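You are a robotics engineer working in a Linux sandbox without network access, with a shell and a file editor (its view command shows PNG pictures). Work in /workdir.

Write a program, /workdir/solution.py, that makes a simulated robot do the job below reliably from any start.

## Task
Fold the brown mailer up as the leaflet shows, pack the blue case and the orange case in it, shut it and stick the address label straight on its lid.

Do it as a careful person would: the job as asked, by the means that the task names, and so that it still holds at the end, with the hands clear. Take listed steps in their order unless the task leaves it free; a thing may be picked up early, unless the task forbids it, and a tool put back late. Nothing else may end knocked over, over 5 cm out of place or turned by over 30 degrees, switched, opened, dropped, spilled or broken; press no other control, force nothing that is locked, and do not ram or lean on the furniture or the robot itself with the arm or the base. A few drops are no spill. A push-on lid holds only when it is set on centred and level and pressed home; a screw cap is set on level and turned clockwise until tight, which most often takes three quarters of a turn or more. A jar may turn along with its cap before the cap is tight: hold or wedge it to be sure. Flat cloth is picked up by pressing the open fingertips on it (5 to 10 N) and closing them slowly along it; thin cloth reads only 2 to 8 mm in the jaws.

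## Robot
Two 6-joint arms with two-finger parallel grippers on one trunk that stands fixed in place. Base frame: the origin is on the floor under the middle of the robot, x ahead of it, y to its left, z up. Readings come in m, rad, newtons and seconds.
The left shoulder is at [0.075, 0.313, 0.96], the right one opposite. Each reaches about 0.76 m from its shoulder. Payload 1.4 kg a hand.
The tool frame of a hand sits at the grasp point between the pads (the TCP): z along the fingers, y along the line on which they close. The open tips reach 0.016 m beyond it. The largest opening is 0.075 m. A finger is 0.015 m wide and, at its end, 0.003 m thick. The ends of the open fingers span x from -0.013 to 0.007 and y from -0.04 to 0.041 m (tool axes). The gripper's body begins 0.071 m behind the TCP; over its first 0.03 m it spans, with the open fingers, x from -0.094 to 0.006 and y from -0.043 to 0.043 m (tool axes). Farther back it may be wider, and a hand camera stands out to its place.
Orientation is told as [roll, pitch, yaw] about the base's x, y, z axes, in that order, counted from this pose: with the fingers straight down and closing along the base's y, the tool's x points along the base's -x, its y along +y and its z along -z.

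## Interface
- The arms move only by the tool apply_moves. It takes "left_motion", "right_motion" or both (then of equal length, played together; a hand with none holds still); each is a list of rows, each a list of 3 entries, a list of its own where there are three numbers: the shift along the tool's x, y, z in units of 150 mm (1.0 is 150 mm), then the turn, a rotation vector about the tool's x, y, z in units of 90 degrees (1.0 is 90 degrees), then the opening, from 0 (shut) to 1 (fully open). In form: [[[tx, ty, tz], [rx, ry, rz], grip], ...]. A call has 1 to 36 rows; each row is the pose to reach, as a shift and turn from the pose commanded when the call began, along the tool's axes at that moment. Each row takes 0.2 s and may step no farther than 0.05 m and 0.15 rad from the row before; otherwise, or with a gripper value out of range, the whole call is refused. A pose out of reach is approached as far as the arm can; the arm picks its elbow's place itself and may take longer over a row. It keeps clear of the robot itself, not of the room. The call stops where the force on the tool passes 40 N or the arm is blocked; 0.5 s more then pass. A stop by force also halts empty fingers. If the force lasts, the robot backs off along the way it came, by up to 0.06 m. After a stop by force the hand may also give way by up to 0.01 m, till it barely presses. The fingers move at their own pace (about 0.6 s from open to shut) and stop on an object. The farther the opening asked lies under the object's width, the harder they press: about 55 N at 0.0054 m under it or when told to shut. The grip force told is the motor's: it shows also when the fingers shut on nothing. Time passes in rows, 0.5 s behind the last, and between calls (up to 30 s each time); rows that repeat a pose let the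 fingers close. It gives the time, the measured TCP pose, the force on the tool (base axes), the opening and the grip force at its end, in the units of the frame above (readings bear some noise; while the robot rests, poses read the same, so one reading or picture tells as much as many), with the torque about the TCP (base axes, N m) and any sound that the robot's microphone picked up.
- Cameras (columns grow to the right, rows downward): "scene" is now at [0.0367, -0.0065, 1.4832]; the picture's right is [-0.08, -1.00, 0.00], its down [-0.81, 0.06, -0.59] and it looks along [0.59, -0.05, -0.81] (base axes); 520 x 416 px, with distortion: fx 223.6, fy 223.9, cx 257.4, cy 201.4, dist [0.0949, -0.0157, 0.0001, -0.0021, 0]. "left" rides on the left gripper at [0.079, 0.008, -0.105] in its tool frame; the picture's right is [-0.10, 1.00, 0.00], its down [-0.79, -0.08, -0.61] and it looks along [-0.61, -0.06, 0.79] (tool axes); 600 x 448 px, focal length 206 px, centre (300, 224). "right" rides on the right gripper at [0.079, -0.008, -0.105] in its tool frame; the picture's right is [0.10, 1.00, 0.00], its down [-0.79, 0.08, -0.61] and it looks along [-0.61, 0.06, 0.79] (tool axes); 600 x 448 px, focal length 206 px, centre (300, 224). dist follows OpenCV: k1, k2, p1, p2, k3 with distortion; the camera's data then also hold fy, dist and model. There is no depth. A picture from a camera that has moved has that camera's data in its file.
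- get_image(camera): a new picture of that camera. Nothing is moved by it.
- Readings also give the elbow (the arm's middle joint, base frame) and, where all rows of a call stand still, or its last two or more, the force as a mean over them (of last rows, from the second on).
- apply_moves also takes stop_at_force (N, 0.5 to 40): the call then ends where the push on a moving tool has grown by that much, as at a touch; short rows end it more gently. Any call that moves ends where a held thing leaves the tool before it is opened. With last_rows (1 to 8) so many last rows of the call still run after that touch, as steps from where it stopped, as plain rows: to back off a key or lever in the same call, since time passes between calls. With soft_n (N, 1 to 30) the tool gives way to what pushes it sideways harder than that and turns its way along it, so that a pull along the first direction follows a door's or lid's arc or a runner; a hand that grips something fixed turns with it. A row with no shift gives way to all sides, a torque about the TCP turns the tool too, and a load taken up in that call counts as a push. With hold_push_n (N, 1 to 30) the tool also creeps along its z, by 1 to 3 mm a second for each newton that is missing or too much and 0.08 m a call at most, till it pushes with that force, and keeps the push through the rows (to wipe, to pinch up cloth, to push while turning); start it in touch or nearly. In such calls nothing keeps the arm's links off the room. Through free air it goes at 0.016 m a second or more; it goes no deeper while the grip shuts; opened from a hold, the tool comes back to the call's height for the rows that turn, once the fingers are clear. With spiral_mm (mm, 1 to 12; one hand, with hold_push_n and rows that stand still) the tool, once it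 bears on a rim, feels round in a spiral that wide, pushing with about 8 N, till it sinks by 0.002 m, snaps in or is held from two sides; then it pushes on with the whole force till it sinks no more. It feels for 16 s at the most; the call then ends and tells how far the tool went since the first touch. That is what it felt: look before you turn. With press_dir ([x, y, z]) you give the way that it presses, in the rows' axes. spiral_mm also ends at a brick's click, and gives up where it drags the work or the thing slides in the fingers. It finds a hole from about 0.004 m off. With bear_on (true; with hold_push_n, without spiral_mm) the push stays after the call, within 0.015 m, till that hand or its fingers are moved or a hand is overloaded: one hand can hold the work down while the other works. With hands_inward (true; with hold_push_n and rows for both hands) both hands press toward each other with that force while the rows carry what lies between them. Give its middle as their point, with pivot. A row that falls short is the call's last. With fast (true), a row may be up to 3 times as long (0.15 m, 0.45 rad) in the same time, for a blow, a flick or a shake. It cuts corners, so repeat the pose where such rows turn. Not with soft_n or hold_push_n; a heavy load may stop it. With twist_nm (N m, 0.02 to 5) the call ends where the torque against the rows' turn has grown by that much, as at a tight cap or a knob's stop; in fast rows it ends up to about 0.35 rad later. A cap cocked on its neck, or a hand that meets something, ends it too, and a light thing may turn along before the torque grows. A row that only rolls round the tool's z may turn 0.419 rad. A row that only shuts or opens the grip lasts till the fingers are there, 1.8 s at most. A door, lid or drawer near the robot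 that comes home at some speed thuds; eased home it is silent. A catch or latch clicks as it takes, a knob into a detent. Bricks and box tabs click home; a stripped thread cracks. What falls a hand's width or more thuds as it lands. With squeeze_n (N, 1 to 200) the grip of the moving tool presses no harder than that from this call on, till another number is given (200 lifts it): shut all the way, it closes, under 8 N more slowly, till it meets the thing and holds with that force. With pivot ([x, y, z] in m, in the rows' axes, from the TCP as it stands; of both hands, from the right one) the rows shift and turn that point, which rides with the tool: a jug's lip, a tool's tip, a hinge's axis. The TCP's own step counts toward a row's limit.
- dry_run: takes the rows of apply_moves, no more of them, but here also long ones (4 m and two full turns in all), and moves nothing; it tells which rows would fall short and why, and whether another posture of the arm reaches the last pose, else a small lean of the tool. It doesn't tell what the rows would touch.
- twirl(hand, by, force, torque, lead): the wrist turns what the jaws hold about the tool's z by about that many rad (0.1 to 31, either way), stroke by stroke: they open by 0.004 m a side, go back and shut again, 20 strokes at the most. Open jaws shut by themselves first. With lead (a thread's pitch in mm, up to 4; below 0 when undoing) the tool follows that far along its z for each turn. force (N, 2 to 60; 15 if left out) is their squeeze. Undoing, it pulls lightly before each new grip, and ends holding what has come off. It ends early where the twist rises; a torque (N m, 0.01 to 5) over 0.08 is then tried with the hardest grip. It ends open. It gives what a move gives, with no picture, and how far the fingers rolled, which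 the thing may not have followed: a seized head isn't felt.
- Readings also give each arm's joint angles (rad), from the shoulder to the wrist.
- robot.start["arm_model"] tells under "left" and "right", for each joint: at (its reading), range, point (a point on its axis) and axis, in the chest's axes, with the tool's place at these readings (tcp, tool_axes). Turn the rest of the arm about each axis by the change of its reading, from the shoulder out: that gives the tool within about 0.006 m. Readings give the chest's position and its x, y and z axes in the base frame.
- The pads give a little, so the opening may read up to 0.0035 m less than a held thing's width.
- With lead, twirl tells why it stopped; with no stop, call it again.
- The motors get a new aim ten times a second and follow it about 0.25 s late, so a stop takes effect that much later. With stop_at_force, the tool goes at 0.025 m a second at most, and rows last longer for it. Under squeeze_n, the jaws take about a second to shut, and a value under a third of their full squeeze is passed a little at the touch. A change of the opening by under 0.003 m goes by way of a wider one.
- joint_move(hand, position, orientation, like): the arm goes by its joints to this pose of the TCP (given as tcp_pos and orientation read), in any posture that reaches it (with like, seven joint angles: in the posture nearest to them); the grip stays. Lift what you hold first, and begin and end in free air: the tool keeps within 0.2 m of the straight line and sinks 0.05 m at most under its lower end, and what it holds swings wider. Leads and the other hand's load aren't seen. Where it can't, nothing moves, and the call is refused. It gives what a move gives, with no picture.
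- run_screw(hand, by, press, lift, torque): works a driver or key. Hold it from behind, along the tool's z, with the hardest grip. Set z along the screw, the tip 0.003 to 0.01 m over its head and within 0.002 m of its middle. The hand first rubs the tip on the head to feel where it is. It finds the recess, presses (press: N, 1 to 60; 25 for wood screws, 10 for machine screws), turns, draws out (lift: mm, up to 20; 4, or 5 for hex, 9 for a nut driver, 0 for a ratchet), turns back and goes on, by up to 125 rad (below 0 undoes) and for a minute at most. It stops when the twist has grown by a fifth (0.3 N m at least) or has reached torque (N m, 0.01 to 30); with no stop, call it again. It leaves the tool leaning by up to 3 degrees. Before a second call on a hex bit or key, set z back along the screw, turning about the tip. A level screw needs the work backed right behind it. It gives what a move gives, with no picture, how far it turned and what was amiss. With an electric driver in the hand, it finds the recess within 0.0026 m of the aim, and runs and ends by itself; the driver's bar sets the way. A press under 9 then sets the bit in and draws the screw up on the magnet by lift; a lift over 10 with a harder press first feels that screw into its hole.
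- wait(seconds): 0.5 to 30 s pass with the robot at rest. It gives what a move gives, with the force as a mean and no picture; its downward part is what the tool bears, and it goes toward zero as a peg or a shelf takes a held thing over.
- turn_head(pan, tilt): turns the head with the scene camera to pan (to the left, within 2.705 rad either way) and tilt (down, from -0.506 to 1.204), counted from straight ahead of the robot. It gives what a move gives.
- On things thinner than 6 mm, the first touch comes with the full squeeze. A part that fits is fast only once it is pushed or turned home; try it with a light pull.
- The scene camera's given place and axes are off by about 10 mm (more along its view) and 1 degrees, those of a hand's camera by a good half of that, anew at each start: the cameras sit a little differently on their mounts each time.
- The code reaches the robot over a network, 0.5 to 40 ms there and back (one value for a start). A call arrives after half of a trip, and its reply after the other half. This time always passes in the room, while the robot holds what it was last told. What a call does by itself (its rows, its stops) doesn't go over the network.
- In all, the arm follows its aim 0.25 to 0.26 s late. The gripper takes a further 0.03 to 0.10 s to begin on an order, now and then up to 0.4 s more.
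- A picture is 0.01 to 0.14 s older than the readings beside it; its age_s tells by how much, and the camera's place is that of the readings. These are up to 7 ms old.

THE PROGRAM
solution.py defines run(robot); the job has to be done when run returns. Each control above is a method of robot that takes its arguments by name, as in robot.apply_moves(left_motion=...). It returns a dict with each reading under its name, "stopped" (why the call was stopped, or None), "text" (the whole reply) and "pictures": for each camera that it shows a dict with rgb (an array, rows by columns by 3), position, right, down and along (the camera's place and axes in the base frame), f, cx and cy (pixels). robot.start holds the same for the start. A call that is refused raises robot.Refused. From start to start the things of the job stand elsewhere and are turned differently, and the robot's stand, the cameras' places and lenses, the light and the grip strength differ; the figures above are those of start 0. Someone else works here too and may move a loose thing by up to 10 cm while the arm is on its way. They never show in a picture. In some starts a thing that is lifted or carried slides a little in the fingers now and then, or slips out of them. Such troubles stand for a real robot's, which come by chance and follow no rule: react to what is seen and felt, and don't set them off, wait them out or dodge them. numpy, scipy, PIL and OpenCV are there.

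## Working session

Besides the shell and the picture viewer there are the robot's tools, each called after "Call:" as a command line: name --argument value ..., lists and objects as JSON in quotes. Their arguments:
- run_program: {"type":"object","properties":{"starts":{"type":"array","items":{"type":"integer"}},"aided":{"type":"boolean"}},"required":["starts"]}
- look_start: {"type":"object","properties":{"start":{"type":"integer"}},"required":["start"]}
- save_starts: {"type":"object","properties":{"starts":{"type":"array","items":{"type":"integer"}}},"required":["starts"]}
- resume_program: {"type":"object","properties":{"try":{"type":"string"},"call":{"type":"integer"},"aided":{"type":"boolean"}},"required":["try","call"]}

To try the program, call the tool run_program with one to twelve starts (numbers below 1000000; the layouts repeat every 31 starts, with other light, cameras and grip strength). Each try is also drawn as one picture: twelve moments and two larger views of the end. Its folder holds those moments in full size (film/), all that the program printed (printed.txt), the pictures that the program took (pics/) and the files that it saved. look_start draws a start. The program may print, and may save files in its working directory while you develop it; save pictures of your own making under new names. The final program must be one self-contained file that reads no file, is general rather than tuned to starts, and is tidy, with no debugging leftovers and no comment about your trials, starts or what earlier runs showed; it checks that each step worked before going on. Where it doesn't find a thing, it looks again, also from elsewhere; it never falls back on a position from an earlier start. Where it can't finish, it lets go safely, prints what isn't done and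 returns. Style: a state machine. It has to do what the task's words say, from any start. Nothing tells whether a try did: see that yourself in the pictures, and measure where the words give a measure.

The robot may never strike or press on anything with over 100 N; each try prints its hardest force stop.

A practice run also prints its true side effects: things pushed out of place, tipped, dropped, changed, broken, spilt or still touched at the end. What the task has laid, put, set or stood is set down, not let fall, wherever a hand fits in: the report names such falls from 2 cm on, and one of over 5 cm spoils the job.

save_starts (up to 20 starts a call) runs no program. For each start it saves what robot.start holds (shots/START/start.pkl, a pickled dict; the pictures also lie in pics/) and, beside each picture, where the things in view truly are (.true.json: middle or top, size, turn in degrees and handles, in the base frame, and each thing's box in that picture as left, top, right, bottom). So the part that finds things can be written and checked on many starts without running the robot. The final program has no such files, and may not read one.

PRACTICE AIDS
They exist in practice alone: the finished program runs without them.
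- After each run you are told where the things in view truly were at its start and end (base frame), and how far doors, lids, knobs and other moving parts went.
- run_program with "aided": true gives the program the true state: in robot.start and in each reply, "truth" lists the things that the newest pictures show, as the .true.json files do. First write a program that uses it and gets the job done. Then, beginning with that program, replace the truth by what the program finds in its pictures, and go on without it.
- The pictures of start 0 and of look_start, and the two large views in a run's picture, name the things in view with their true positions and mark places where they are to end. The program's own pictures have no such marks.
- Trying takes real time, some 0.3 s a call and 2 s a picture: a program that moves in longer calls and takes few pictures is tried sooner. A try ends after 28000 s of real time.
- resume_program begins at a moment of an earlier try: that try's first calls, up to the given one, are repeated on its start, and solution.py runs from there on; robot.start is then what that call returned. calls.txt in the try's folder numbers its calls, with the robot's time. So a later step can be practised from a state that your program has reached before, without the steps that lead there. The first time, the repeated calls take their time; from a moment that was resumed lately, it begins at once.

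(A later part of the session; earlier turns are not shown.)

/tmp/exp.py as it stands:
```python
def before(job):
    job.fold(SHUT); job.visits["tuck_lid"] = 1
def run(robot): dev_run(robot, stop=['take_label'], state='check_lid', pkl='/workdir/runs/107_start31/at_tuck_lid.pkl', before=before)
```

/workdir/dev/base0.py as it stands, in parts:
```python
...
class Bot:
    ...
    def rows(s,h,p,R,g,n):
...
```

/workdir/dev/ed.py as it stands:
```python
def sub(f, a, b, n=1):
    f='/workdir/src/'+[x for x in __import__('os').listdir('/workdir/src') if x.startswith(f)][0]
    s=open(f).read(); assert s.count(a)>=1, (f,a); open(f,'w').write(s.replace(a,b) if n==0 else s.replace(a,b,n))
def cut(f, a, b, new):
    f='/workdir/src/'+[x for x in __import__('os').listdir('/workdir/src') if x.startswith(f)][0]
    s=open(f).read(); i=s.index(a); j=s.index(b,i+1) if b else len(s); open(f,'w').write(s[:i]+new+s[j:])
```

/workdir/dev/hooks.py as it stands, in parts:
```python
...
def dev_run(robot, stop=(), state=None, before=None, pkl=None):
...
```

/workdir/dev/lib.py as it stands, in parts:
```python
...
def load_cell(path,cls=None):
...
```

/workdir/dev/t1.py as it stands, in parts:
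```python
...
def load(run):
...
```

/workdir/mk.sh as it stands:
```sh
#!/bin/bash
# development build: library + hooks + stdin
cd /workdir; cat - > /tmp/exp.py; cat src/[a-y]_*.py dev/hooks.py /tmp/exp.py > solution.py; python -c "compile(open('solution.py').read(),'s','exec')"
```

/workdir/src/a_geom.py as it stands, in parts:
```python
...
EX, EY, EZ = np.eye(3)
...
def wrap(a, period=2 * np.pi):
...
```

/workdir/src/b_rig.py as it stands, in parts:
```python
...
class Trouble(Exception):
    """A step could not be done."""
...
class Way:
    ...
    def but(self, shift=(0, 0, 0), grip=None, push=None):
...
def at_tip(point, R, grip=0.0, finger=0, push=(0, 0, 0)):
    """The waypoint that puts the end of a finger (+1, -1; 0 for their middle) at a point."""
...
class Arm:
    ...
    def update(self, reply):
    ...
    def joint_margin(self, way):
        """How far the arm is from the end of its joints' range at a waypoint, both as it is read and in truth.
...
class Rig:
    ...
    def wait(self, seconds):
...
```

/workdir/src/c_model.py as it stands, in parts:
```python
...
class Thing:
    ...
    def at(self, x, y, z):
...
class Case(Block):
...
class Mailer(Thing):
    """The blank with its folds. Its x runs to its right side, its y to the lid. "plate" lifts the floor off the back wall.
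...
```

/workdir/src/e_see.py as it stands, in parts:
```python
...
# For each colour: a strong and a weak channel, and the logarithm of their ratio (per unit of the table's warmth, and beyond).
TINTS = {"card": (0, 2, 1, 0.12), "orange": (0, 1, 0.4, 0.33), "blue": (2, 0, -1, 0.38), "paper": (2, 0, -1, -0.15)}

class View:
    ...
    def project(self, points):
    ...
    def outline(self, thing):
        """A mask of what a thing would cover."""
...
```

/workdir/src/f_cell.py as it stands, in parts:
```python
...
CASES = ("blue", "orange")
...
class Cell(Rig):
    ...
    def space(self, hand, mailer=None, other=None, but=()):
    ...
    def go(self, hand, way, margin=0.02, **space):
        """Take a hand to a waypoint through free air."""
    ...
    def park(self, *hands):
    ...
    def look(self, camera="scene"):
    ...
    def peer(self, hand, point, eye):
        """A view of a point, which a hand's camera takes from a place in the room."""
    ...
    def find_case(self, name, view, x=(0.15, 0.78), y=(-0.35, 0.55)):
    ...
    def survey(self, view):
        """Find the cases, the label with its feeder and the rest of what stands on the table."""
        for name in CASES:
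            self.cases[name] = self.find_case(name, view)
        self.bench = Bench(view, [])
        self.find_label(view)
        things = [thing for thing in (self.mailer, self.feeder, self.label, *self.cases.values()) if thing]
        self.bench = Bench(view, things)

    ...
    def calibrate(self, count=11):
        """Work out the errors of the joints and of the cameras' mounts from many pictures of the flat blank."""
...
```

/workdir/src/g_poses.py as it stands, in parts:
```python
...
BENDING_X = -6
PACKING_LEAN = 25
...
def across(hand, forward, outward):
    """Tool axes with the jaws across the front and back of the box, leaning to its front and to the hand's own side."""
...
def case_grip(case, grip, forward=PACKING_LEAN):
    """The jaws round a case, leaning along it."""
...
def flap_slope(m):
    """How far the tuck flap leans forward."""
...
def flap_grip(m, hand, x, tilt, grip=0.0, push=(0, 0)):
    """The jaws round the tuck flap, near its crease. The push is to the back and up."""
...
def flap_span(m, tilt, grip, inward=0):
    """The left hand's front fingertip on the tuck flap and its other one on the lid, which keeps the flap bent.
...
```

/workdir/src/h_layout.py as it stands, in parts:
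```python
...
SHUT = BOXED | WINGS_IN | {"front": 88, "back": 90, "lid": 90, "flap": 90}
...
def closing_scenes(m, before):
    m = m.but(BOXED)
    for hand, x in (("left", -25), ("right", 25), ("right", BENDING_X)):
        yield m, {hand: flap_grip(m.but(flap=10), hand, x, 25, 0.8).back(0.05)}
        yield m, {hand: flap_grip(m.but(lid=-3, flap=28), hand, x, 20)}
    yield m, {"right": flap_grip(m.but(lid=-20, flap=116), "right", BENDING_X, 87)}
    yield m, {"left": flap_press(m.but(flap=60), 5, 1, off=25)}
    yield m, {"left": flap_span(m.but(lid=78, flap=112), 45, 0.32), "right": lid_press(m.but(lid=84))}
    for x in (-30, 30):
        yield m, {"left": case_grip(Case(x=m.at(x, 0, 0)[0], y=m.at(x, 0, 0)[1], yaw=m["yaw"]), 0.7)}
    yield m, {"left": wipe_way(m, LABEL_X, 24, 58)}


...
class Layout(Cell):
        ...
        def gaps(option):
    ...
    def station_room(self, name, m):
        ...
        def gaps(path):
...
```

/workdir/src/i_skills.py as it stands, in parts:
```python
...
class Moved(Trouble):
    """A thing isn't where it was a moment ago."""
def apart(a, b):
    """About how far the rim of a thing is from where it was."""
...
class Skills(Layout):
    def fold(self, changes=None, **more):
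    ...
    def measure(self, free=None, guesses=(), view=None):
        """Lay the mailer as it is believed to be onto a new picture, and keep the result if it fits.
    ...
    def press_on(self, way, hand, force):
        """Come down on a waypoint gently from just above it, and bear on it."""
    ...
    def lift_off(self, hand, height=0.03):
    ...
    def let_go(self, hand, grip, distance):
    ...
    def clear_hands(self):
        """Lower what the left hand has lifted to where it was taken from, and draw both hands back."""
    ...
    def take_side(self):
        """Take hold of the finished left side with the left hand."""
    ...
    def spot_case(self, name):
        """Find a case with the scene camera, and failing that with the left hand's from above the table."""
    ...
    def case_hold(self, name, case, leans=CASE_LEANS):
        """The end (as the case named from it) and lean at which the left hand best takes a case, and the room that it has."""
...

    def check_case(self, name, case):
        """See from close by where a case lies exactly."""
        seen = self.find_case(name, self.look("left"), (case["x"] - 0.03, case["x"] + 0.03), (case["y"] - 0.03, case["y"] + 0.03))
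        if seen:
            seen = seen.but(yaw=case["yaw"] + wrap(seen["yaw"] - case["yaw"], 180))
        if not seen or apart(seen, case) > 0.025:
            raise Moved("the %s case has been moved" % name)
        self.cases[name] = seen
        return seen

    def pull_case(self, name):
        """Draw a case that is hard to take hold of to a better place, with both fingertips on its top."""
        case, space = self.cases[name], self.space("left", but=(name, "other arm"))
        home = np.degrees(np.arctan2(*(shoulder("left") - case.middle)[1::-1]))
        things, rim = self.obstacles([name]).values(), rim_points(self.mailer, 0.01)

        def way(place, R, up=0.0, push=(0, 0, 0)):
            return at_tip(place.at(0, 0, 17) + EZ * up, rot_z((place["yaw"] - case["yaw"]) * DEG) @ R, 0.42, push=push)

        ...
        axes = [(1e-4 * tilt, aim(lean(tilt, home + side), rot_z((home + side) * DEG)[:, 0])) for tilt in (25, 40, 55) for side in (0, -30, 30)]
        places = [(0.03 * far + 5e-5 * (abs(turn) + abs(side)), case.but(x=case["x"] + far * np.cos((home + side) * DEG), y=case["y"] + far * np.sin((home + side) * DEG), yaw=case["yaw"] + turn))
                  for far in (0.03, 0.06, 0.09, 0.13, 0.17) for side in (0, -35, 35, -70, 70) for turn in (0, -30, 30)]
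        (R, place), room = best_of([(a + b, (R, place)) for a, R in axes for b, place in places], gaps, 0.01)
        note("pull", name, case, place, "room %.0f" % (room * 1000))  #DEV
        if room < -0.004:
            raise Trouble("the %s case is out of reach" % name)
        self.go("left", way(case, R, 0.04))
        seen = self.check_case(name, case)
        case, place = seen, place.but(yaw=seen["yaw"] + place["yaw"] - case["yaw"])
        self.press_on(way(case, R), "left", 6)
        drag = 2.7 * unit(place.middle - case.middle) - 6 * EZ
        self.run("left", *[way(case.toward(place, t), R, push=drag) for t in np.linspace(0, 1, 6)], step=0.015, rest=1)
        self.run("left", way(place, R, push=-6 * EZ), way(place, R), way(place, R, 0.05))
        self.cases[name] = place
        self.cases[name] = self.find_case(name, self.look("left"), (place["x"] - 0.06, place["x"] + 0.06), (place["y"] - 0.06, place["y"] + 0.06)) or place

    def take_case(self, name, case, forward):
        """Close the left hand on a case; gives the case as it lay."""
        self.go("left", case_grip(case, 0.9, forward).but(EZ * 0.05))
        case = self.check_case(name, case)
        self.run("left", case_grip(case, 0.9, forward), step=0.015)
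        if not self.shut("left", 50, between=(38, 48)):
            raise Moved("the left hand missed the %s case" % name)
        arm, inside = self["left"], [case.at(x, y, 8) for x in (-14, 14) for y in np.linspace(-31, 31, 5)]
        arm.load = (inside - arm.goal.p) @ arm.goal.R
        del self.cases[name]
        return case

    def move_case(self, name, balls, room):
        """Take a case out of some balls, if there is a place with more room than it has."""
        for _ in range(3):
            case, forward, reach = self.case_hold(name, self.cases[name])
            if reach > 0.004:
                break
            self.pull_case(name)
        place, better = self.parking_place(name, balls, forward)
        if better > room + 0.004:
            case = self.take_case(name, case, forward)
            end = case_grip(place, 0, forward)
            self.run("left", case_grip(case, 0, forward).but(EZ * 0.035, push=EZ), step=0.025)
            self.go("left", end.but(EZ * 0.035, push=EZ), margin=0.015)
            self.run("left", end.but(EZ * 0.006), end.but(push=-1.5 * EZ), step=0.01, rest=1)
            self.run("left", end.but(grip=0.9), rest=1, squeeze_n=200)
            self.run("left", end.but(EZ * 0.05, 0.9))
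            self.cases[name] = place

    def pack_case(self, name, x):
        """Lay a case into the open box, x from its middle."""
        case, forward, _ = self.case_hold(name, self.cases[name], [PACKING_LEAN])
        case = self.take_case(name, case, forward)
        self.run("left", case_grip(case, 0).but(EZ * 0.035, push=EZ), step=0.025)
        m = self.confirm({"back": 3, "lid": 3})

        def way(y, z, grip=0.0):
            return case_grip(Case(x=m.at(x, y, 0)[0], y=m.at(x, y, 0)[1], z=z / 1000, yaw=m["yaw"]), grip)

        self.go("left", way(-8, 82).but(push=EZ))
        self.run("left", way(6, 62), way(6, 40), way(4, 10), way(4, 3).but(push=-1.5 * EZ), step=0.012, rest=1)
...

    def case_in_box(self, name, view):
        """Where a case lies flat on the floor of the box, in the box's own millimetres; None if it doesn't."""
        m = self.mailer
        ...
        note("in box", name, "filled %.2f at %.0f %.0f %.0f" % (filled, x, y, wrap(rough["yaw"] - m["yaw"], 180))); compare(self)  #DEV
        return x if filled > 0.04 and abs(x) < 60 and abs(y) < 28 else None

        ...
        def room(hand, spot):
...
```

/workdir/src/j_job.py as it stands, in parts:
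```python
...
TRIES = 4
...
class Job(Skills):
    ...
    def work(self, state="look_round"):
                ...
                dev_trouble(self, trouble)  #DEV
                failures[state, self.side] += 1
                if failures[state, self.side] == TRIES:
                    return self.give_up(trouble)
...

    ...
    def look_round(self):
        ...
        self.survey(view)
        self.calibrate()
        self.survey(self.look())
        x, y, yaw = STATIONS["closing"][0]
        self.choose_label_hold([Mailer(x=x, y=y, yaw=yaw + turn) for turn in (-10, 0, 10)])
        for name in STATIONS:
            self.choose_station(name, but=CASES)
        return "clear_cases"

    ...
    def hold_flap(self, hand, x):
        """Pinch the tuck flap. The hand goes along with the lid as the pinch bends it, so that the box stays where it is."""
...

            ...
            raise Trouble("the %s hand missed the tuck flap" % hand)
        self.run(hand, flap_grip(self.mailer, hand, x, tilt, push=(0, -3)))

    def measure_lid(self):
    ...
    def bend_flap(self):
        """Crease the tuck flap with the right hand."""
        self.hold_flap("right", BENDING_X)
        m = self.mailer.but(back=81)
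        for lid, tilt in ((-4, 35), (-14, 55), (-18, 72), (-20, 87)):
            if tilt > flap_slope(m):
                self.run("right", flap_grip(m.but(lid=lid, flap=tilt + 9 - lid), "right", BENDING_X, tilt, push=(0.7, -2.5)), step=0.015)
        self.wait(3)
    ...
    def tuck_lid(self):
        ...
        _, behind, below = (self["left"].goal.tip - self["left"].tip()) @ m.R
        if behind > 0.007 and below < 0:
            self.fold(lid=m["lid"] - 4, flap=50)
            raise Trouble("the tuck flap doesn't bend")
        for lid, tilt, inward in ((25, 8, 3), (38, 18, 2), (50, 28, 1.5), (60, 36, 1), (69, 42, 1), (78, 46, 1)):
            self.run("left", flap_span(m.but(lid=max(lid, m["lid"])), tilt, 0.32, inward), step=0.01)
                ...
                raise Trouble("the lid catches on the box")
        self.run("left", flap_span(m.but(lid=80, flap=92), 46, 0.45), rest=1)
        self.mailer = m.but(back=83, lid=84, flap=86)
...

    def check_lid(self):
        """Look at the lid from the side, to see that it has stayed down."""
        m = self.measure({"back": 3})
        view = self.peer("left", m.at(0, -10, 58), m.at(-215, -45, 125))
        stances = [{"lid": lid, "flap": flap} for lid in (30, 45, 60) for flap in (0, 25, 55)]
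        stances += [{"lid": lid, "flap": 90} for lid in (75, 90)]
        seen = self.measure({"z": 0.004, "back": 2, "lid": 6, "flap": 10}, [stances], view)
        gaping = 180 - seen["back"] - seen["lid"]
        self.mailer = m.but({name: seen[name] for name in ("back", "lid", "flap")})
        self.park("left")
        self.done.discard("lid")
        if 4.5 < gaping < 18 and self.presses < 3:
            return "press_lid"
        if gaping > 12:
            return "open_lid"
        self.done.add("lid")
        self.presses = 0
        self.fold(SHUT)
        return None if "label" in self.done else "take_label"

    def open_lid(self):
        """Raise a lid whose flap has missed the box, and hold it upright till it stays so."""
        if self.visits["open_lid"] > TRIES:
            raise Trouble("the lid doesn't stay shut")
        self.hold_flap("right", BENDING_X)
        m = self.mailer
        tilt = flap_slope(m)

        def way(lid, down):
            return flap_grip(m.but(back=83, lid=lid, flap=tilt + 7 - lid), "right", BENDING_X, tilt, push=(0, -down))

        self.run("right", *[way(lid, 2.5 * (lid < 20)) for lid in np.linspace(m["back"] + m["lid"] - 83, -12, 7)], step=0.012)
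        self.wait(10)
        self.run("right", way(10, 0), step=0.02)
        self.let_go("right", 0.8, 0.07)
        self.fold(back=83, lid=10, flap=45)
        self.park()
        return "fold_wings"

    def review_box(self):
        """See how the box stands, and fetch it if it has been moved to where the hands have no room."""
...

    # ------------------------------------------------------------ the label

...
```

```bash
cd /workdir; cat > /tmp/t.py <<'E'
exec(open('/workdir/dev/lib.py').read())
for d in sorted(glob.glob('/workdir/runs/10[67]_start*'))[::6]:
    if not os.path.exists(d+'/at_tuck_lid.pkl'): continue
    c=load_cell(d+'/at_tuck_lid.pkl'); m=c.mailer
    for fw,out,y in ((0,45,-25),(20,45,-25),(0,55,-20),(20,55,-20),(-15,50,-20)):
      o=[]
      for lid,flap in ((67,5),(45,25),(20,50),(-12,80)):
        p=m.but(back=84,lid=lid,flap=flap); r=flap_grip(p,'right',BENDING_X,60,0.8)
        w=at_tip(p.at(-81,y,58),p.R@across('left',fw,out))
        g=c.space('left',p,r).gaps(w); g={k:v for k,v in g.items() if k not in('left top','left inner','left outer','left front ear','left back ear')}
        k=sorted(g,key=g.get)[:2]
        o.append(' '.join('%s%.0f'%(n[:6],g[n]*1000) for n in k))
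      print(d[-7:],fw,out,y,'j%.2f'%c['left'].joint_margin(w),' | '.join(o))
E
python /tmp/t.py
```

```text
start10 0 45 -25 j0.85 left w4 lid4 | flap6 left w7 | flap7 left w12 | front28 other 37
start10 20 45 -25 j0.58 left w5 lid6 | left w8 flap11 | front25 left w28 | front25 other 38
start10 0 55 -20 j0.67 left w7 lid10 | left w9 lid17 | left w18 flap22 | front32 left w39
start10 20 55 -20 j0.53 left w7 lid12 | left w10 flap22 | left w26 front29 | front29 table38
start10 -15 50 -20 j0.64 left w6 lid6 | left w8 lid9 | flap9 left w11 | left w21 flap28
start25 0 45 -25 j0.80 left w4 lid4 | flap6 left w7 | flap7 left w12 | front28 other 37
start25 20 45 -25 j0.56 left w5 lid6 | left w8 flap11 | front25 left w28 | front25 other 38
start25 0 55 -20 j0.62 left w7 lid10 | left w9 lid17 | left w18 flap22 | front32 left w39
start25 20 55 -20 j0.54 left w7 lid12 | left w10 flap22 | left w26 front29 | front29 table38
start25 -15 50 -20 j0.63 left w6 lid6 | left w8 lid9 | flap9 left w11 | left w21 flap28
start31 0 45 -25 j0.77 left w4 lid4 | flap6 left w7 | flap7 left w12 | front28 other 37
start31 20 45 -25 j0.64 left w5 lid6 | left w8 flap11 | front25 left w28 | front25 other 38
start31 0 55 -20 j0.60 left w7 lid10 | left w9 lid17 | left w18 flap22 | front32 left w39
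start31 20 55 -20 j0.63 left w7 lid12 | left w10 flap22 | left w26 front29 | front29 table38
start31 -15 50 -20 j0.55 left w6 lid6 | left w8 lid9 | flap9 left w11 | left w21 flap28
start37 0 45 -25 j0.70 left w4 lid4 | flap6 left w7 | flap7 left w12 | front28 other 37
start37 20 45 -25 j0.70 left w5 lid6 | left w8 flap11 | front25 left w28 | front25 other 38
start37 0 55 -20 j0.58 left w7 lid10 | left w9 lid17 | left w18 flap22 | front32 left w39
start37 20 55 -20 j0.62 left w7 lid12 | left w10 flap22 | left w26 front29 | front29 table38
start37 -15 50 -20 j0.46 left w6 lid6 | left w8 lid9 | flap9 left w11 | left w21 flap28
```

```bash
cd /workdir; python - <<'E'
exec(open('/workdir/dev/ed.py').read())
cut('j', '    def check_lid(self):', '    # ------------------------------------------------------------ the label', '''    def check_lid(self):
        """Look at the lid from the side, to see whether it has stayed down."""
        m = self.measure({"back": 3})
        view = self.peer("left", m.at(0, -10, 58), m.at(-215, -45, 125))
        stances = [{"lid": lid, "flap": flap} for lid in range(0, 61, 15) for flap in (0, 25, 55)]
        stances += [{"lid": lid, "flap": 90} for lid in (75, 90)]
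        seen = self.measure({"z": 0.004, "back": 2, "lid": 6, "flap": 10}, [stances], view)
        gaping = 180 - seen["back"] - seen["lid"]
        self.mailer = m.but({name: seen[name] for name in ("back", "lid", "flap")})
        self.park("left")
        self.done.discard("lid")
        if 4.5 < gaping < 18 and self.presses < 3:
            return "press_lid"
        if gaping > 12:
            return "open_lid" if gaping < 72 else "fold_wings"
        self.done.add("lid")
        self.presses = 0
        self.fold(SHUT)
        return None if "label" in self.done else "take_label"

    def open_lid(self):
        """Raise a lid whose flap has missed the box and hold it upright till it stays so, with the left hand bearing on the box."""
        if self.visits["open_lid"] > 2 * TRIES:
            raise Trouble("the lid doesn't stay shut")
        rest = at_tip(self.mailer.at(-80, -30, 58), self.mailer.R @ across("left", 25, 38))
        self.go("left", rest.but(EZ * 0.02), margin=0.008)
        self.press_on(rest, "left", 9)
        self.hold_flap("right", BENDING_X)
        m = self.mailer
        tilt = flap_slope(m)

        def way(lid):
            return flap_grip(m.but(back=83, lid=lid, flap=tilt + 7 - lid), "right", BENDING_X, tilt)

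        self.run("right", *[way(lid) for lid in np.linspace(m["back"] + m["lid"] - 83, -14, 7)], step=0.012)
        self.wait(10)
        self.run("right", way(10), step=0.02)
        self.let_go("right", 0.8, 0.07)
        self.fold(back=83, lid=10, flap=45)
        self.lift_off("left", 0.02)
        self.park()
        return "check_lid"

    def review_box(self):
        """See how the box stands, and fetch it if it has been moved to where the hands have no room."""
        self.clear_hands()
        if self.visits["tuck_lid"]:
            self.measure({"back": 3, "lid": 6, "flap": 12}, [[{"lid": angle} for angle in (0, 20, 40, 55, 90)]])
            return "check_lid"
        m = self.measure({"back": 3, "lid": 6, "flap": 12})
        if apart(m, self.stations["closing"]) > 0.025 and self.station_room("closing", m) < 0.002:
            self.take_side()
            return "place_box"
        return "fold_wings" if self.done >= {name + " case" for name in CASES} else "pack"

''')
sub('j', '''        self.hold_flap("right", BENDING_X)
        m = self.mailer
        tilt = flap_slope(m)

        def way(lid):''', '''        self.hold_flap("right", BENDING_X)
        m = self.mailer
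        tilt = flap_slope(m)

        def way(lid):''')
sub('j', '''        self.run(hand, flap_grip(self.mailer, hand, x, tilt, push=(0, -3)))
''', '''        if self.mailer["lid"] < 20:
            self.run(hand, flap_grip(self.mailer, hand, x, tilt, push=(0, -3)))
''')
E
./mk.sh <<'E'
def before(job):
    job.fold(SHUT); job.visits["tuck_lid"] = 1
def run(robot): dev_run(robot, stop=['take_label', 'review_box'], state='check_lid', pkl='/workdir/runs/107_start31/at_tuck_lid.pkl', before=before)
E
```

```text
(no output)
```

Call:
resume_program --try "107_start31" --call 424 --aided true

```text
start 31: the program ran to its end; ended at 899 s after 70 calls; force stops 0; side effects: none; picture: runs/111_start31/film.png
truly, at the start (base frame, m): brown mailer middle [0.465, 0.047, 0.741], turned -126.0 degrees; blue case middle [0.493, 0.319, 0.748], turned 154.0 degrees; brown mailer inside top [0.468, 0.044, 0.743], turned -126.0 degrees; orange case middle [0.668, 0.281, 0.748], turned -102.0 degrees; address label middle [0.542, -0.262, 0.815], turned -116.0 degrees; brown mailer right inner wall middle [0.364, -0.093, 0.741], turned to -0.0 degrees (shut 90.0, open 0.0); brown mailer right wall top middle [0.382, -0.068, 0.741], turned to -0.0 degrees (shut 90.0, open 0.0); brown mailer right outer wall middle [0.4, -0.043, 0.741], turned to -0.0 degrees (shut 90.0, open 0.0); brown mailer right front ear middle [0.344, 0.009, 0.741], turned to -0.0 degrees (shut 90.0, open 0.0); brown mailer left front ear middle [0.463, 0.173, 0.741], turned to -0.0 degrees (shut 90.0, open 0.0); brown mailer front wall middle [0.403, 0.092, 0.741], turned to 0.0 degrees (shut 90.0, open 0.0); brown mailer right back ear middle [0.467, -0.08, 0.741], turned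 to 0.0 degrees (shut 90.0, open 0.0); brown mailer left outer wall middle [0.53, 0.137, 0.741], turned to -0.0 degrees (shut 90.0, open 0.0); brown mailer left wall top middle [0.548, 0.162, 0.741], turned to -0.0 degrees (shut 90.0, open 0.0); brown mailer right lid wing middle [0.535, -0.117, 0.741], turned to 0.0 degrees (shut 90.0, open 0.0); brown mailer left inner wall middle [0.566, 0.186, 0.741], turned to -0.0 degrees (shut 90.0, open 0.0)
truly, at the end (base frame, m): brown mailer middle [0.492, 0.06, 0.741], turned -87.0 degrees; blue case middle [0.49, 0.03, 0.751], turned 93.0 degrees; brown mailer inside top [0.496, 0.06, 0.743], turned -87.0 degrees; address label middle [0.542, -0.262, 0.815], turned -116.0 degrees; yellow lead middle [0.413, 0.512, 0.743]; green lead middle [0.497, 0.512, 0.743]; yellow plug middle [0.39, 0.638, 0.747], turned 5.0 degrees; yellow plug middle [0.436, 0.638, 0.747], turned 1.0 degrees; green plug middle [0.474, 0.638, 0.747], turned 177.0 degrees; brown mailer left wall top middle [0.487, 0.14, 0.797], turned to 79.5 degrees (shut 90.0, open 0.0); label feeder middle [0.585, -0.282, 0.777], turned -116.0 degrees; brown mailer left front ear middle [0.455, 0.138, 0.77], turned to 89.3 degrees (shut 90.0, open 0.0); brown mailer left outer wall middle [0.487, 0.143, 0.769], turned to 89.5 degrees (shut 90.0, open 0.0); brown mailer left inner wall middle [0.488, 0.136, 0.771], turned to 99.6 degrees (shut 90.0, open 0.0); brown mailer left lid wing middle [0.496, 0.128, 0.779], turned to 99.9 degrees (shut 90.0, open 0.0); brown mailer left back ear middle [0.519, 0.141, 0.77], turned to 89.3 degrees (shut 90.0, open 0.0)
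truly, parts that move: brown mailer right inner wall turns from 90 (shut) to 0 (open) degrees: -0 at the start, -0 to 99.6 on the way, 99.6 at the end; brown mailer right wall top turns from 90 (shut) to 0 (open) degrees: -0 at the start, -0 to 79.6 on the way, 79.5 at the end; brown mailer right outer wall turns from 90 (shut) to 0 (open) degrees: -0 at the start, -0 to 89.6 on the way, 89.5 at the end; brown mailer right front ear turns from 90 (shut) to 0 (open) degrees: -0 at the start, -0 to 89.8 on the way, 89.3 at the end; brown mailer left front ear turns from 90 (shut) to 0 (open) degrees: -0 at the start, -0 to 90 on the way, 89.3 at the end; brown mailer front wall turns from 90 (shut) to 0 (open) degrees: 0 at the start, 0 to 81.6 on the way, 81.4 at the end; brown mailer right back ear turns from 90 (shut) to 0 (open) degrees: 0 at the start, 0 to 89.3 on the way, 89.3 at the end; brown mailer left outer wall turns from 90 (shut) to 0 (open) degrees: -0 at the start, -0 to 89.6 on the way, 89.5 at the end
```

```bash
cd /workdir; ./l 31 | cut -c1-130 | grep -v "\.go" | head -70
```

```text
/workdir/runs/111_start31
 749 resumed /workdir/runs/107_start31/at_tuck_lid.pkl
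 749 STATE check_lid #400 at <x 466 y 66 yaw -81 plate 0 front 88 z 0 roll 0 pitch 0 back 90 lid 90 flap 90> lfe 90 li 100 lo 90 l
 749   fit n343/0.84 m 2 -1 -0 0d back 91()
 749 peer room 30
 752   fit n171/0.68 m 4 5 -2 1d z 2() back 91(90) lid 58(54) flap 1(24)
 756 STATE open_lid #404 at <x 480 y 66 yaw -83 plate 0 front 88 z 0 roll 0 pitch 0 back 91 lid 58 flap 1> back 90 flap 24 front 8
 762   .press_on l(-87 -31 54) lag(-7 -1 -4) g0.1 rfe 90 | m 2 -1 -0 0d
 762 press 9 [0.  1.4 9.4]
 769   fit n146/0.92 m 2 -1 -0 0d back 91(90) lid 58(54) flap 1(24)
 770   .hold_flap r(-4 -45 110) lag(2 2 -0) g60.2 ro 90 | m 2 -1 -0 0d
 772   .shut r(-3 -42 110) lag(3 2 -2) g25.1  | m 2 -1 -0 0d
 773   .shut r(-4 -39 114) lag(2 5 2) g2.0 flap 2 lid 58 | m 2 -1 -0 0d
 776   .open_lid r(-3 80 151) lag(3 -0 -1) g2.2 back 82 flap 78 lid -10 | m 2 -1 -0 0d
 787   .open_lid r(-5 41 157) lag(1 1 -1) g2.2 flap 56 lid 12 | m 2 -1 -0 0d
 788   .ease r(-5 42 157) lag(1 1 -1) g2.2  | m 2 -1 -0 0d
 790   .let_go r(-4 41 156) lag(2 0 -2) g60.1 flap 36 | m 2 -1 -0 0d
 790   .let_go r(44 -2 185) lag(2 1 2) g60.1  | m 2 -1 -0 0d
 791   .ease l(-84 -28 60) lag(-3 3 2) g0.1  | m 3 -1 -0 0d
 792   .lift_off l(-82 -27 81) lag(-1 3 3) g0.1  | m 3 -1 -0 0d
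 802 STATE check_lid #421 at <x 480 y 66 yaw -83 plate 0 front 88 z 0 roll 0 pitch 0 back 83 lid 10 flap 45> back 82 flap 36 front
 802   fit n410/0.80 m 3 -1 -0 -0d back 84(82)
 802 peer room 30
 807   fit n225/0.80 m 2 -1 -3 -0d z 3() back 83(82) lid 12(13) flap 34(36)
 812 STATE fold_wings #425 at <x 481 y 66 yaw -83 plate 0 front 88 z 0 roll 0 pitch 0 back 83 lid 12 flap 34> back 82 flap 36 fron
 812   fit n458/0.84 m 3 -1 -0 0d back 81(82) lid 15(13) flap 35(36) lw 102(100) rw 102(100)
 812 STATE bend_flap #426 at <x 481 y 66 yaw -83 plate 0 front 88 z 0 roll 0 pitch 0 back 81 lid 15 flap 35> back 82 flap 36 front
 818   fit n340/0.81 m 3 -1 -0 0d back 80(82) lid 16(13) flap 35(36)
 820   .hold_flap r(-3 42 162) lag(3 1 0) g60.6  | m 3 -1 -0 0d
 821   .shut r(-2 46 161) lag(4 4 1) g20.8  | m 3 -1 -0 0d
 822   .shut r(-3 44 160) lag(3 2 0) g2.3  | m 3 -1 -0 0d
 823   .hold_flap r(-2 44 159) lag(4 2 -1) g2.3  | m 3 -1 -0 0d
 824   .bend_flap r(-1 86 149) lag(5 0 -2) g2.3 flap 78 lid -15 | m 3 -1 -0 0d
 826   .bend_flap r(-2 91 143) lag(4 1 -2) g2.3 flap 98 lid -18 | m 3 -1 1 0d t1
 827   .bend_flap r(-2 94 138) lag(4 1 -2) g2.3 flap 116 lid -20 | m 3 -1 1 0d t1
 832   .bend_flap r(-2 61 158) lag(4 3 0) g2.3 flap 63 lid 0 | m 3 -1 -0 0d
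 833   .ease r(-3 60 158) lag(3 2 0) g2.3  | m 3 -1 1 0d
 834   .let_go r(-4 60 159) lag(2 2 1) g60.0  | m 3 -1 -0 0d
 835   .let_go r(44 18 188) lag(1 2 1) g60.0  | m 3 -1 -0 0d
 840   fit n466/0.84 m 2 -1 -0 0d back 81(82) lid 1(0) flap 50(63)
 840 STATE tuck_lid #442 at <x 481 y 66 yaw -83 plate 0 front 88 z 0 roll 0 pitch 0 back 81 lid 1 flap 50> back 82 flap 63 front 8
 845   fit n422/0.84 m 2 -1 -0 0d back 81(82) lid 2(0) flap 49(63)
 846   .tuck_lid l(-14 83 184) lag(-2 2 1) g74.9  | m 2 -1 -0 0d
 848   .tuck_lid l(-16 64 168) lag(-4 1 -3) g74.9 flap 70 lid 10 | m 2 -1 -0 0d
 849   .tuck_lid l(-18 45 144) lag(-6 -6 -8) g67.7 flap 93 lid 19 | m 2 -1 -0 0d
 850   .tuck_lid l(-17 41 139) lag(-5 -3 -1) g49.0 flap 107 | m 2 -1 -0 0d
 851   .tuck_lid l(-18 33 136) lag(-6 -7 -5) g22.4 flap 117 | m 2 -1 -0 0d
 852   .tuck_lid l(-17 17 131) lag(-5 -1 -1) g24.6 flap 106 lid 34 | m 2 5 -0 -2d
 854   .tuck_lid l(-17 6 124) lag(-5 3 3) g24.7 lid 43 | m 2 5 -0 -2d
 855   .tuck_lid l(-16 -4 115) lag(-4 5 6) g24.7 lid 52 | m 3 7 -0 -2d
 856   .tuck_lid l(-15 -10 105) lag(-3 7 8) g24.7 lid 60 | m 5 9 -0 -2d
 856   .tuck_lid l(-13 -15 92) lag(-1 7 6) g24.7 flap 99 lid 71 | m 6 12 -0 -3d
 858   .tuck_lid l(-13 -19 79) lag(-1 6 6) g24.7 flap 92 lid 80 | m 6 14 -0 -3d
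 858   .tuck_lid l(-12 -24 77) lag(-0 9 9) g33.5 flap 85 | m 6 14 -0 -3d
 864   .meet_lid r(49 -19 70) lag(4 -2 -5) g0.0 lid 92 | m 6 13 -0 -3d
 866   .tuck_lid l(-43 -60 117) lag(-3 3 0) g33.6  | m 6 13 -0 -2d
 872 STATE press_lid #460 at <x 481 y 65 yaw -83 plate 0 front 88 z 0 roll 0 pitch 0 back 83 lid 84 flap 86> back 82 flap 83 front
 873   .press_lid r(50 -20 54) lag(5 -1 -2) g0.0 flap 77 lid 101 | m 6 13 -0 -2d
 874   .press_lid r(49 -27 54) lag(4 -0 -2) g0.0  | m 7 11 -0 -4d
 886   .ease r(47 -24 59) lag(2 3 3) g0.0  | m 7 11 -0 -4d
 887   .lift_off r(48 -25 109) lag(3 2 2) g0.0 flap 82 lid 95 | m 7 11 -0 -4d
 891 STATE check_lid #466 at <x 481 y 65 yaw -83 plate 0 front 88 z 0 roll 0 pitch 0 back 90 lid 90 flap 90> back 82 flap 82 front
 891   fit n338/0.82 m 2 -1 -0 -0d back 83(82)
 891 peer room 30
 895   fit n209/0.81 m 4 5 -2 0d z 2() back 83(82) lid 94(95) flap 90(82)
 899 STATE take_label #470 at <x 493 y 62 yaw -87 plate 0 front 88 z 0 roll 0 pitch 0 back 90 lid 90 flap 90> back 82 flap 82 fron
 899 HALT
```

```bash
cd /workdir; python - <<'E'
exec(open('/workdir/dev/ed.py').read())
sub('j', '((25, 8, 3), (38, 18, 2), (50, 28, 1.5), (60, 36, 1), (69, 42, 1), (78, 46, 1))', '((25, 6, 3), (38, 15, 2), (50, 24, 1.5), (60, 33, 1), (69, 43, 1), (78, 52, 1))')
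sub('j', 'flap_span(m.but(lid=80, flap=92), 46, 0.45)', 'flap_span(m.but(lid=80, flap=92), 50, 0.45)')
sub('j', 'behind > 0.007 and below < 0:', 'behind > 0.007 and below < -0.002:')
sub('h', 'flap_span(m.but(lid=78, flap=112), 45, 0.32)', 'flap_span(m.but(lid=78, flap=112), 50, 0.32)')
E
cat > /tmp/b2.py <<'E'
exec(open('/workdir/dev/lib.py').read())
N=[]
def note(*a): N.append(a)
c=object.__new__(Cell); S=[]
for d in sorted(glob.glob('/workdir/runs/10[567]_start*')):
    with open(d+'/views.pkl','rb') as f:
        k=0
        while True:
            try: r=pickle.load(f)
            except EOFError: break
            t=r['truth'].get('orange case')
            if r['camera']!='left' or r['n']<26 or not t or t['centre'][2]>0.7495: continue
            if np.linalg.norm(r['view']['p']-t['centre'])<0.2 and k<2: r['run']=d[-11:]; S.append(r); k+=1
print(len(S))
for thr in (0.33,0.26,0.2):
    TINTS['orange']=(0,1,0.4,thr); rows=[]; bad=[]
    for r in S:
        v=object.__new__(View); v.__dict__.update(r['view']); v.rgb=np.float32(cv2.imdecode(v.rgb,-1)); v.open=np.float32(cv2.imdecode(v.open,-1))
        t=r['truth']['orange case']; T=Case(x=t['centre'][0],y=t['centre'][1],yaw=t['yaw'])
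        if np.linalg.norm(v.project(T.middle)-[300,170])>110: continue
        c.find_case('orange',v,(T['x']-.03,T['x']+.03),(T['y']-.03,T['y']+.03)); fit=N[-1][3]; k=fit.thing
        e=(np.linalg.norm(k.middle-T.middle)*1000,abs(wrap(k['yaw']-T['yaw'],180)),float(N[-1][2][7:]),fit.count,fit.share); rows.append(e)
        if e[0]>7 or e[1]>5 or e[4]<0.5: bad.append('%s/%d:%.0f,%.0f,%.2f,%.2f'%(r['run'],r['n'],e[0],e[1],e[2],e[4]))
    x=np.array(rows); print(thr,len(x),'err50/95',np.percentile(x[:,:2],[50,95],axis=0).round(1).T.tolist(),'fill/n/share 0,5,50%',np.percentile(x[:,2:5],[0,5,50],axis=0).round(2).T.tolist(),*bad,flush=True)
E
python /tmp/b2.py
```

```text
44
0.33 32 err50/95 [[3.1, 9.1], [0.6, 1.9]] fill/n/share 0,5,50% [[0.38, 0.4, 0.44], [28.0, 28.55, 47.5], [0.48, 0.49, 0.82]] 106_start13/32:9,1,0.42,0.55 106_start17/30:8,1,0.38,0.98 106_start30/30:8,0,0.42,0.48 107_start31/59:13,4,0.42,0.53 107_start32/29:9,1,0.44,1.00 107_start32/52:8,1,0.43,0.81 107_start53/30:9,0,0.47,0.48
0.26 32 err50/95 [[3.0, 9.1], [0.6, 2.0]] fill/n/share 0,5,50% [[0.43, 0.43, 0.46], [29.0, 29.0, 47.5], [0.5, 0.5, 0.82]] 106_start13/32:9,1,0.44,0.57 106_start17/30:8,1,0.44,0.98 106_start30/30:8,0,0.45,0.50 107_start31/59:12,4,0.43,0.52 107_start32/29:9,1,0.46,1.00 107_start32/52:8,1,0.44,0.81 107_start53/30:9,0,0.48,0.50
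0.2 32 err50/95 [[3.1, 8.8], [0.7, 1.7]] fill/n/share 0,5,50% [[0.44, 0.45, 0.47], [28.0, 29.0, 48.0], [0.48, 0.5, 0.83]] 106_start13/32:9,1,0.45,0.57 106_start17/30:8,1,0.46,1.00 106_start30/30:8,0,0.46,0.53 107_start31/59:5,1,0.44,0.48 107_start32/29:9,1,0.47,1.00 107_start32/52:8,1,0.46,0.83 107_start53/30:9,0,0.50,0.50
```

```bash
cd /workdir; cat > /tmp/b3.py <<'E'
exec(open('/workdir/dev/lib.py').read())
N=[]
def note(*a): N.append(a)
def compare(*a): pass
c=object.__new__(Skills); out={}
for d in sorted(glob.glob('/workdir/runs/10[567]_start*')):
    seen=set()
    with open(d+'/views.pkl','rb') as f:
        while True:
            try: r=pickle.load(f)
            except EOFError: break
            T=r['truth']; t=T.get('orange case'); b=r['belief']
            if r['camera']!='scene' or not t or not b or b.get('right inner',0)<80 or b.get('left wing',0)>0 or b.get('right wing',0)>0 or b.get('flap',0)>0: continue
            m=Mailer(**b); M=T['brown mailer']
            if np.hypot(M['centre'][0]-m['x'],M['centre'][1]-m['y'])>0.01 or t['centre'][2]>0.755: continue
            inside=np.hypot(t['centre'][0]-m['x'],t['centre'][1]-m['y'])<0.05
            v=object.__new__(View); v.__dict__.update(r['view']); v.rgb=np.float32(cv2.imdecode(v.rgb,-1)); v.open=np.float32(cv2.imdecode(v.open,-1))
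            if inside in seen or (v.outline(m)*v.open).sum()<0.95*v.outline(m).sum(): continue
            seen.add(inside); c.mailer=m
            for thr in (0.33,0.26,0.2):
                TINTS['orange']=(0,1,0.4,thr); c.case_in_box('orange',v); out.setdefault((inside,thr),[]).append(float(N[-1][2].split()[1]))
for k in sorted(out): print(k,len(out[k]),np.percentile(out[k],[0,5,50,95,100]).round(2).tolist())
E
python /tmp/b3.py
```

```text
(np.False_, 0.2) 22 [0.0, 0.0, 0.0, 0.0, 0.01]
(np.False_, 0.26) 22 [0.0, 0.0, 0.0, 0.0, 0.0]
(np.False_, 0.33) 22 [0.0, 0.0, 0.0, 0.0, 0.0]
(np.True_, 0.2) 19 [0.36, 0.4, 0.49, 0.53, 0.54]
(np.True_, 0.26) 19 [0.26, 0.26, 0.4, 0.45, 0.49]
(np.True_, 0.33) 19 [0.12, 0.13, 0.29, 0.34, 0.42]
```

```bash
cd /workdir; python - <<'E'
exec(open('/workdir/dev/ed.py').read())
sub('e', '"orange": (0, 1, 0.4, 0.33)', '"orange": (0, 1, 0.4, 0.21)')
sub('f', '''            self.cases[name] = self.find_case(name, view)
        self.bench''', '''            self.cases[name] = self.find_case(name, view) or self.cases.get(name)
        self.bench''')
sub('j', '''        self.calibrate()
        self.survey(self.look())
''', '''        self.calibrate()
        for name in CASES:
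            self.spot_case(name)
        self.park()
        self.survey(self.look())
''')
sub('j', '''                failures[state, self.side] += 1
                if failures[state, self.side] == TRIES:''', '''                failures[state, self.side] += 0.5 if isinstance(trouble, (Slipped, Moved)) else 1
                if failures[state, self.side] >= TRIES:''')
cut('i', '    def check_case(', '    def pull_case(', '''    def check_case(self, name, case):
        """See from close by where a case lies exactly."""
        seen = self.find_case(name, self.look("left"), (case["x"] - 0.03, case["x"] + 0.03), (case["y"] - 0.03, case["y"] + 0.03))
        if seen is None:
            raise Moved("the %s case has been moved" % name)
        self.cases[name] = seen.but(yaw=case["yaw"] + wrap(seen["yaw"] - case["yaw"], 180))
        return self.cases[name]

''')
sub('i', '''        seen = self.check_case(name, case)
        case, place = seen''', '''        seen = self.check_case(name, case)
        if apart(seen, case) > 0.025:
            return
        case, place = seen''')
cut('i', '    def take_case(', '        self.run("left", case_grip(case, 0.9, forward), step=0.015)', '''    def take_case(self, name, forward):
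        """Close the left hand on a case; gives the case as it lay."""
        for _ in range(3):
            expected, _, room = self.case_hold(name, self.cases[name], [forward])
            if room < -0.006:
                raise Trouble("the left hand has no room at the %s case" % name)
            self.go("left", case_grip(expected, 0.9, forward).but(EZ * 0.05))
            case = self.check_case(name, expected)
            if apart(case, expected) < 0.02:
                break
        else:
            raise Moved("the %s case doesn't lie still" % name)
''')
sub('i', '''            case, forward, reach = self.case_hold(name, self.cases[name])
''', '''            _, forward, reach = self.case_hold(name, self.cases[name])
''')
sub('i', 'case = self.take_case(name, case, forward)\n            end', 'case = self.take_case(name, forward)\n            end')
sub('i', '''        case, forward, _ = self.case_hold(name, self.cases[name], [PACKING_LEAN])
        case = self.take_case(name, case, forward)
''', '''        case = self.take_case(name, PACKING_LEAN)
''')
sub('i', 'filled > 0.04 and abs(x) < 60', 'filled > 0.06 and abs(x) < 60')
E
grep -h "in box" runs/10[567]_*/log.txt | awk '$4=="blue"{print $6}' | sort -n | uniq -c | tr '\n' ';'; grep -n "def move_case" -A12 src/i_skills.py
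./mk.sh <<'E'
def run(robot): dev_run(robot)
E
```

```text
     35 0.00;      1 0.23;      1 0.26;      1 0.27;      1 0.28;      1 0.29;      4 0.30;      7 0.31;      3 0.32;      1 0.33;      3 0.34;      3 0.35;      2 0.36;      1 0.38;      3 0.39;      1 0.43;      1 0.44;      1 0.75;277:    def move_case(self, name, balls, room):
278-        """Take a case out of some balls, if there is a place with more room than it has."""
279-        for _ in range(3):
280-            _, forward, reach = self.case_hold(name, self.cases[name])
281-            if reach > 0.004:
282-                break
283-            self.pull_case(name)
284-        place, better = self.parking_place(name, balls, forward)
285-        if better > room + 0.004:
286-            case = self.take_case(name, forward)
287-            end = case_grip(place, 0, forward)
288-            self.run("left", case_grip(case, 0, forward).but(EZ * 0.035, push=EZ), step=0.025)
289-            self.go("left", end.but(EZ * 0.035, push=EZ), margin=0.015)
```

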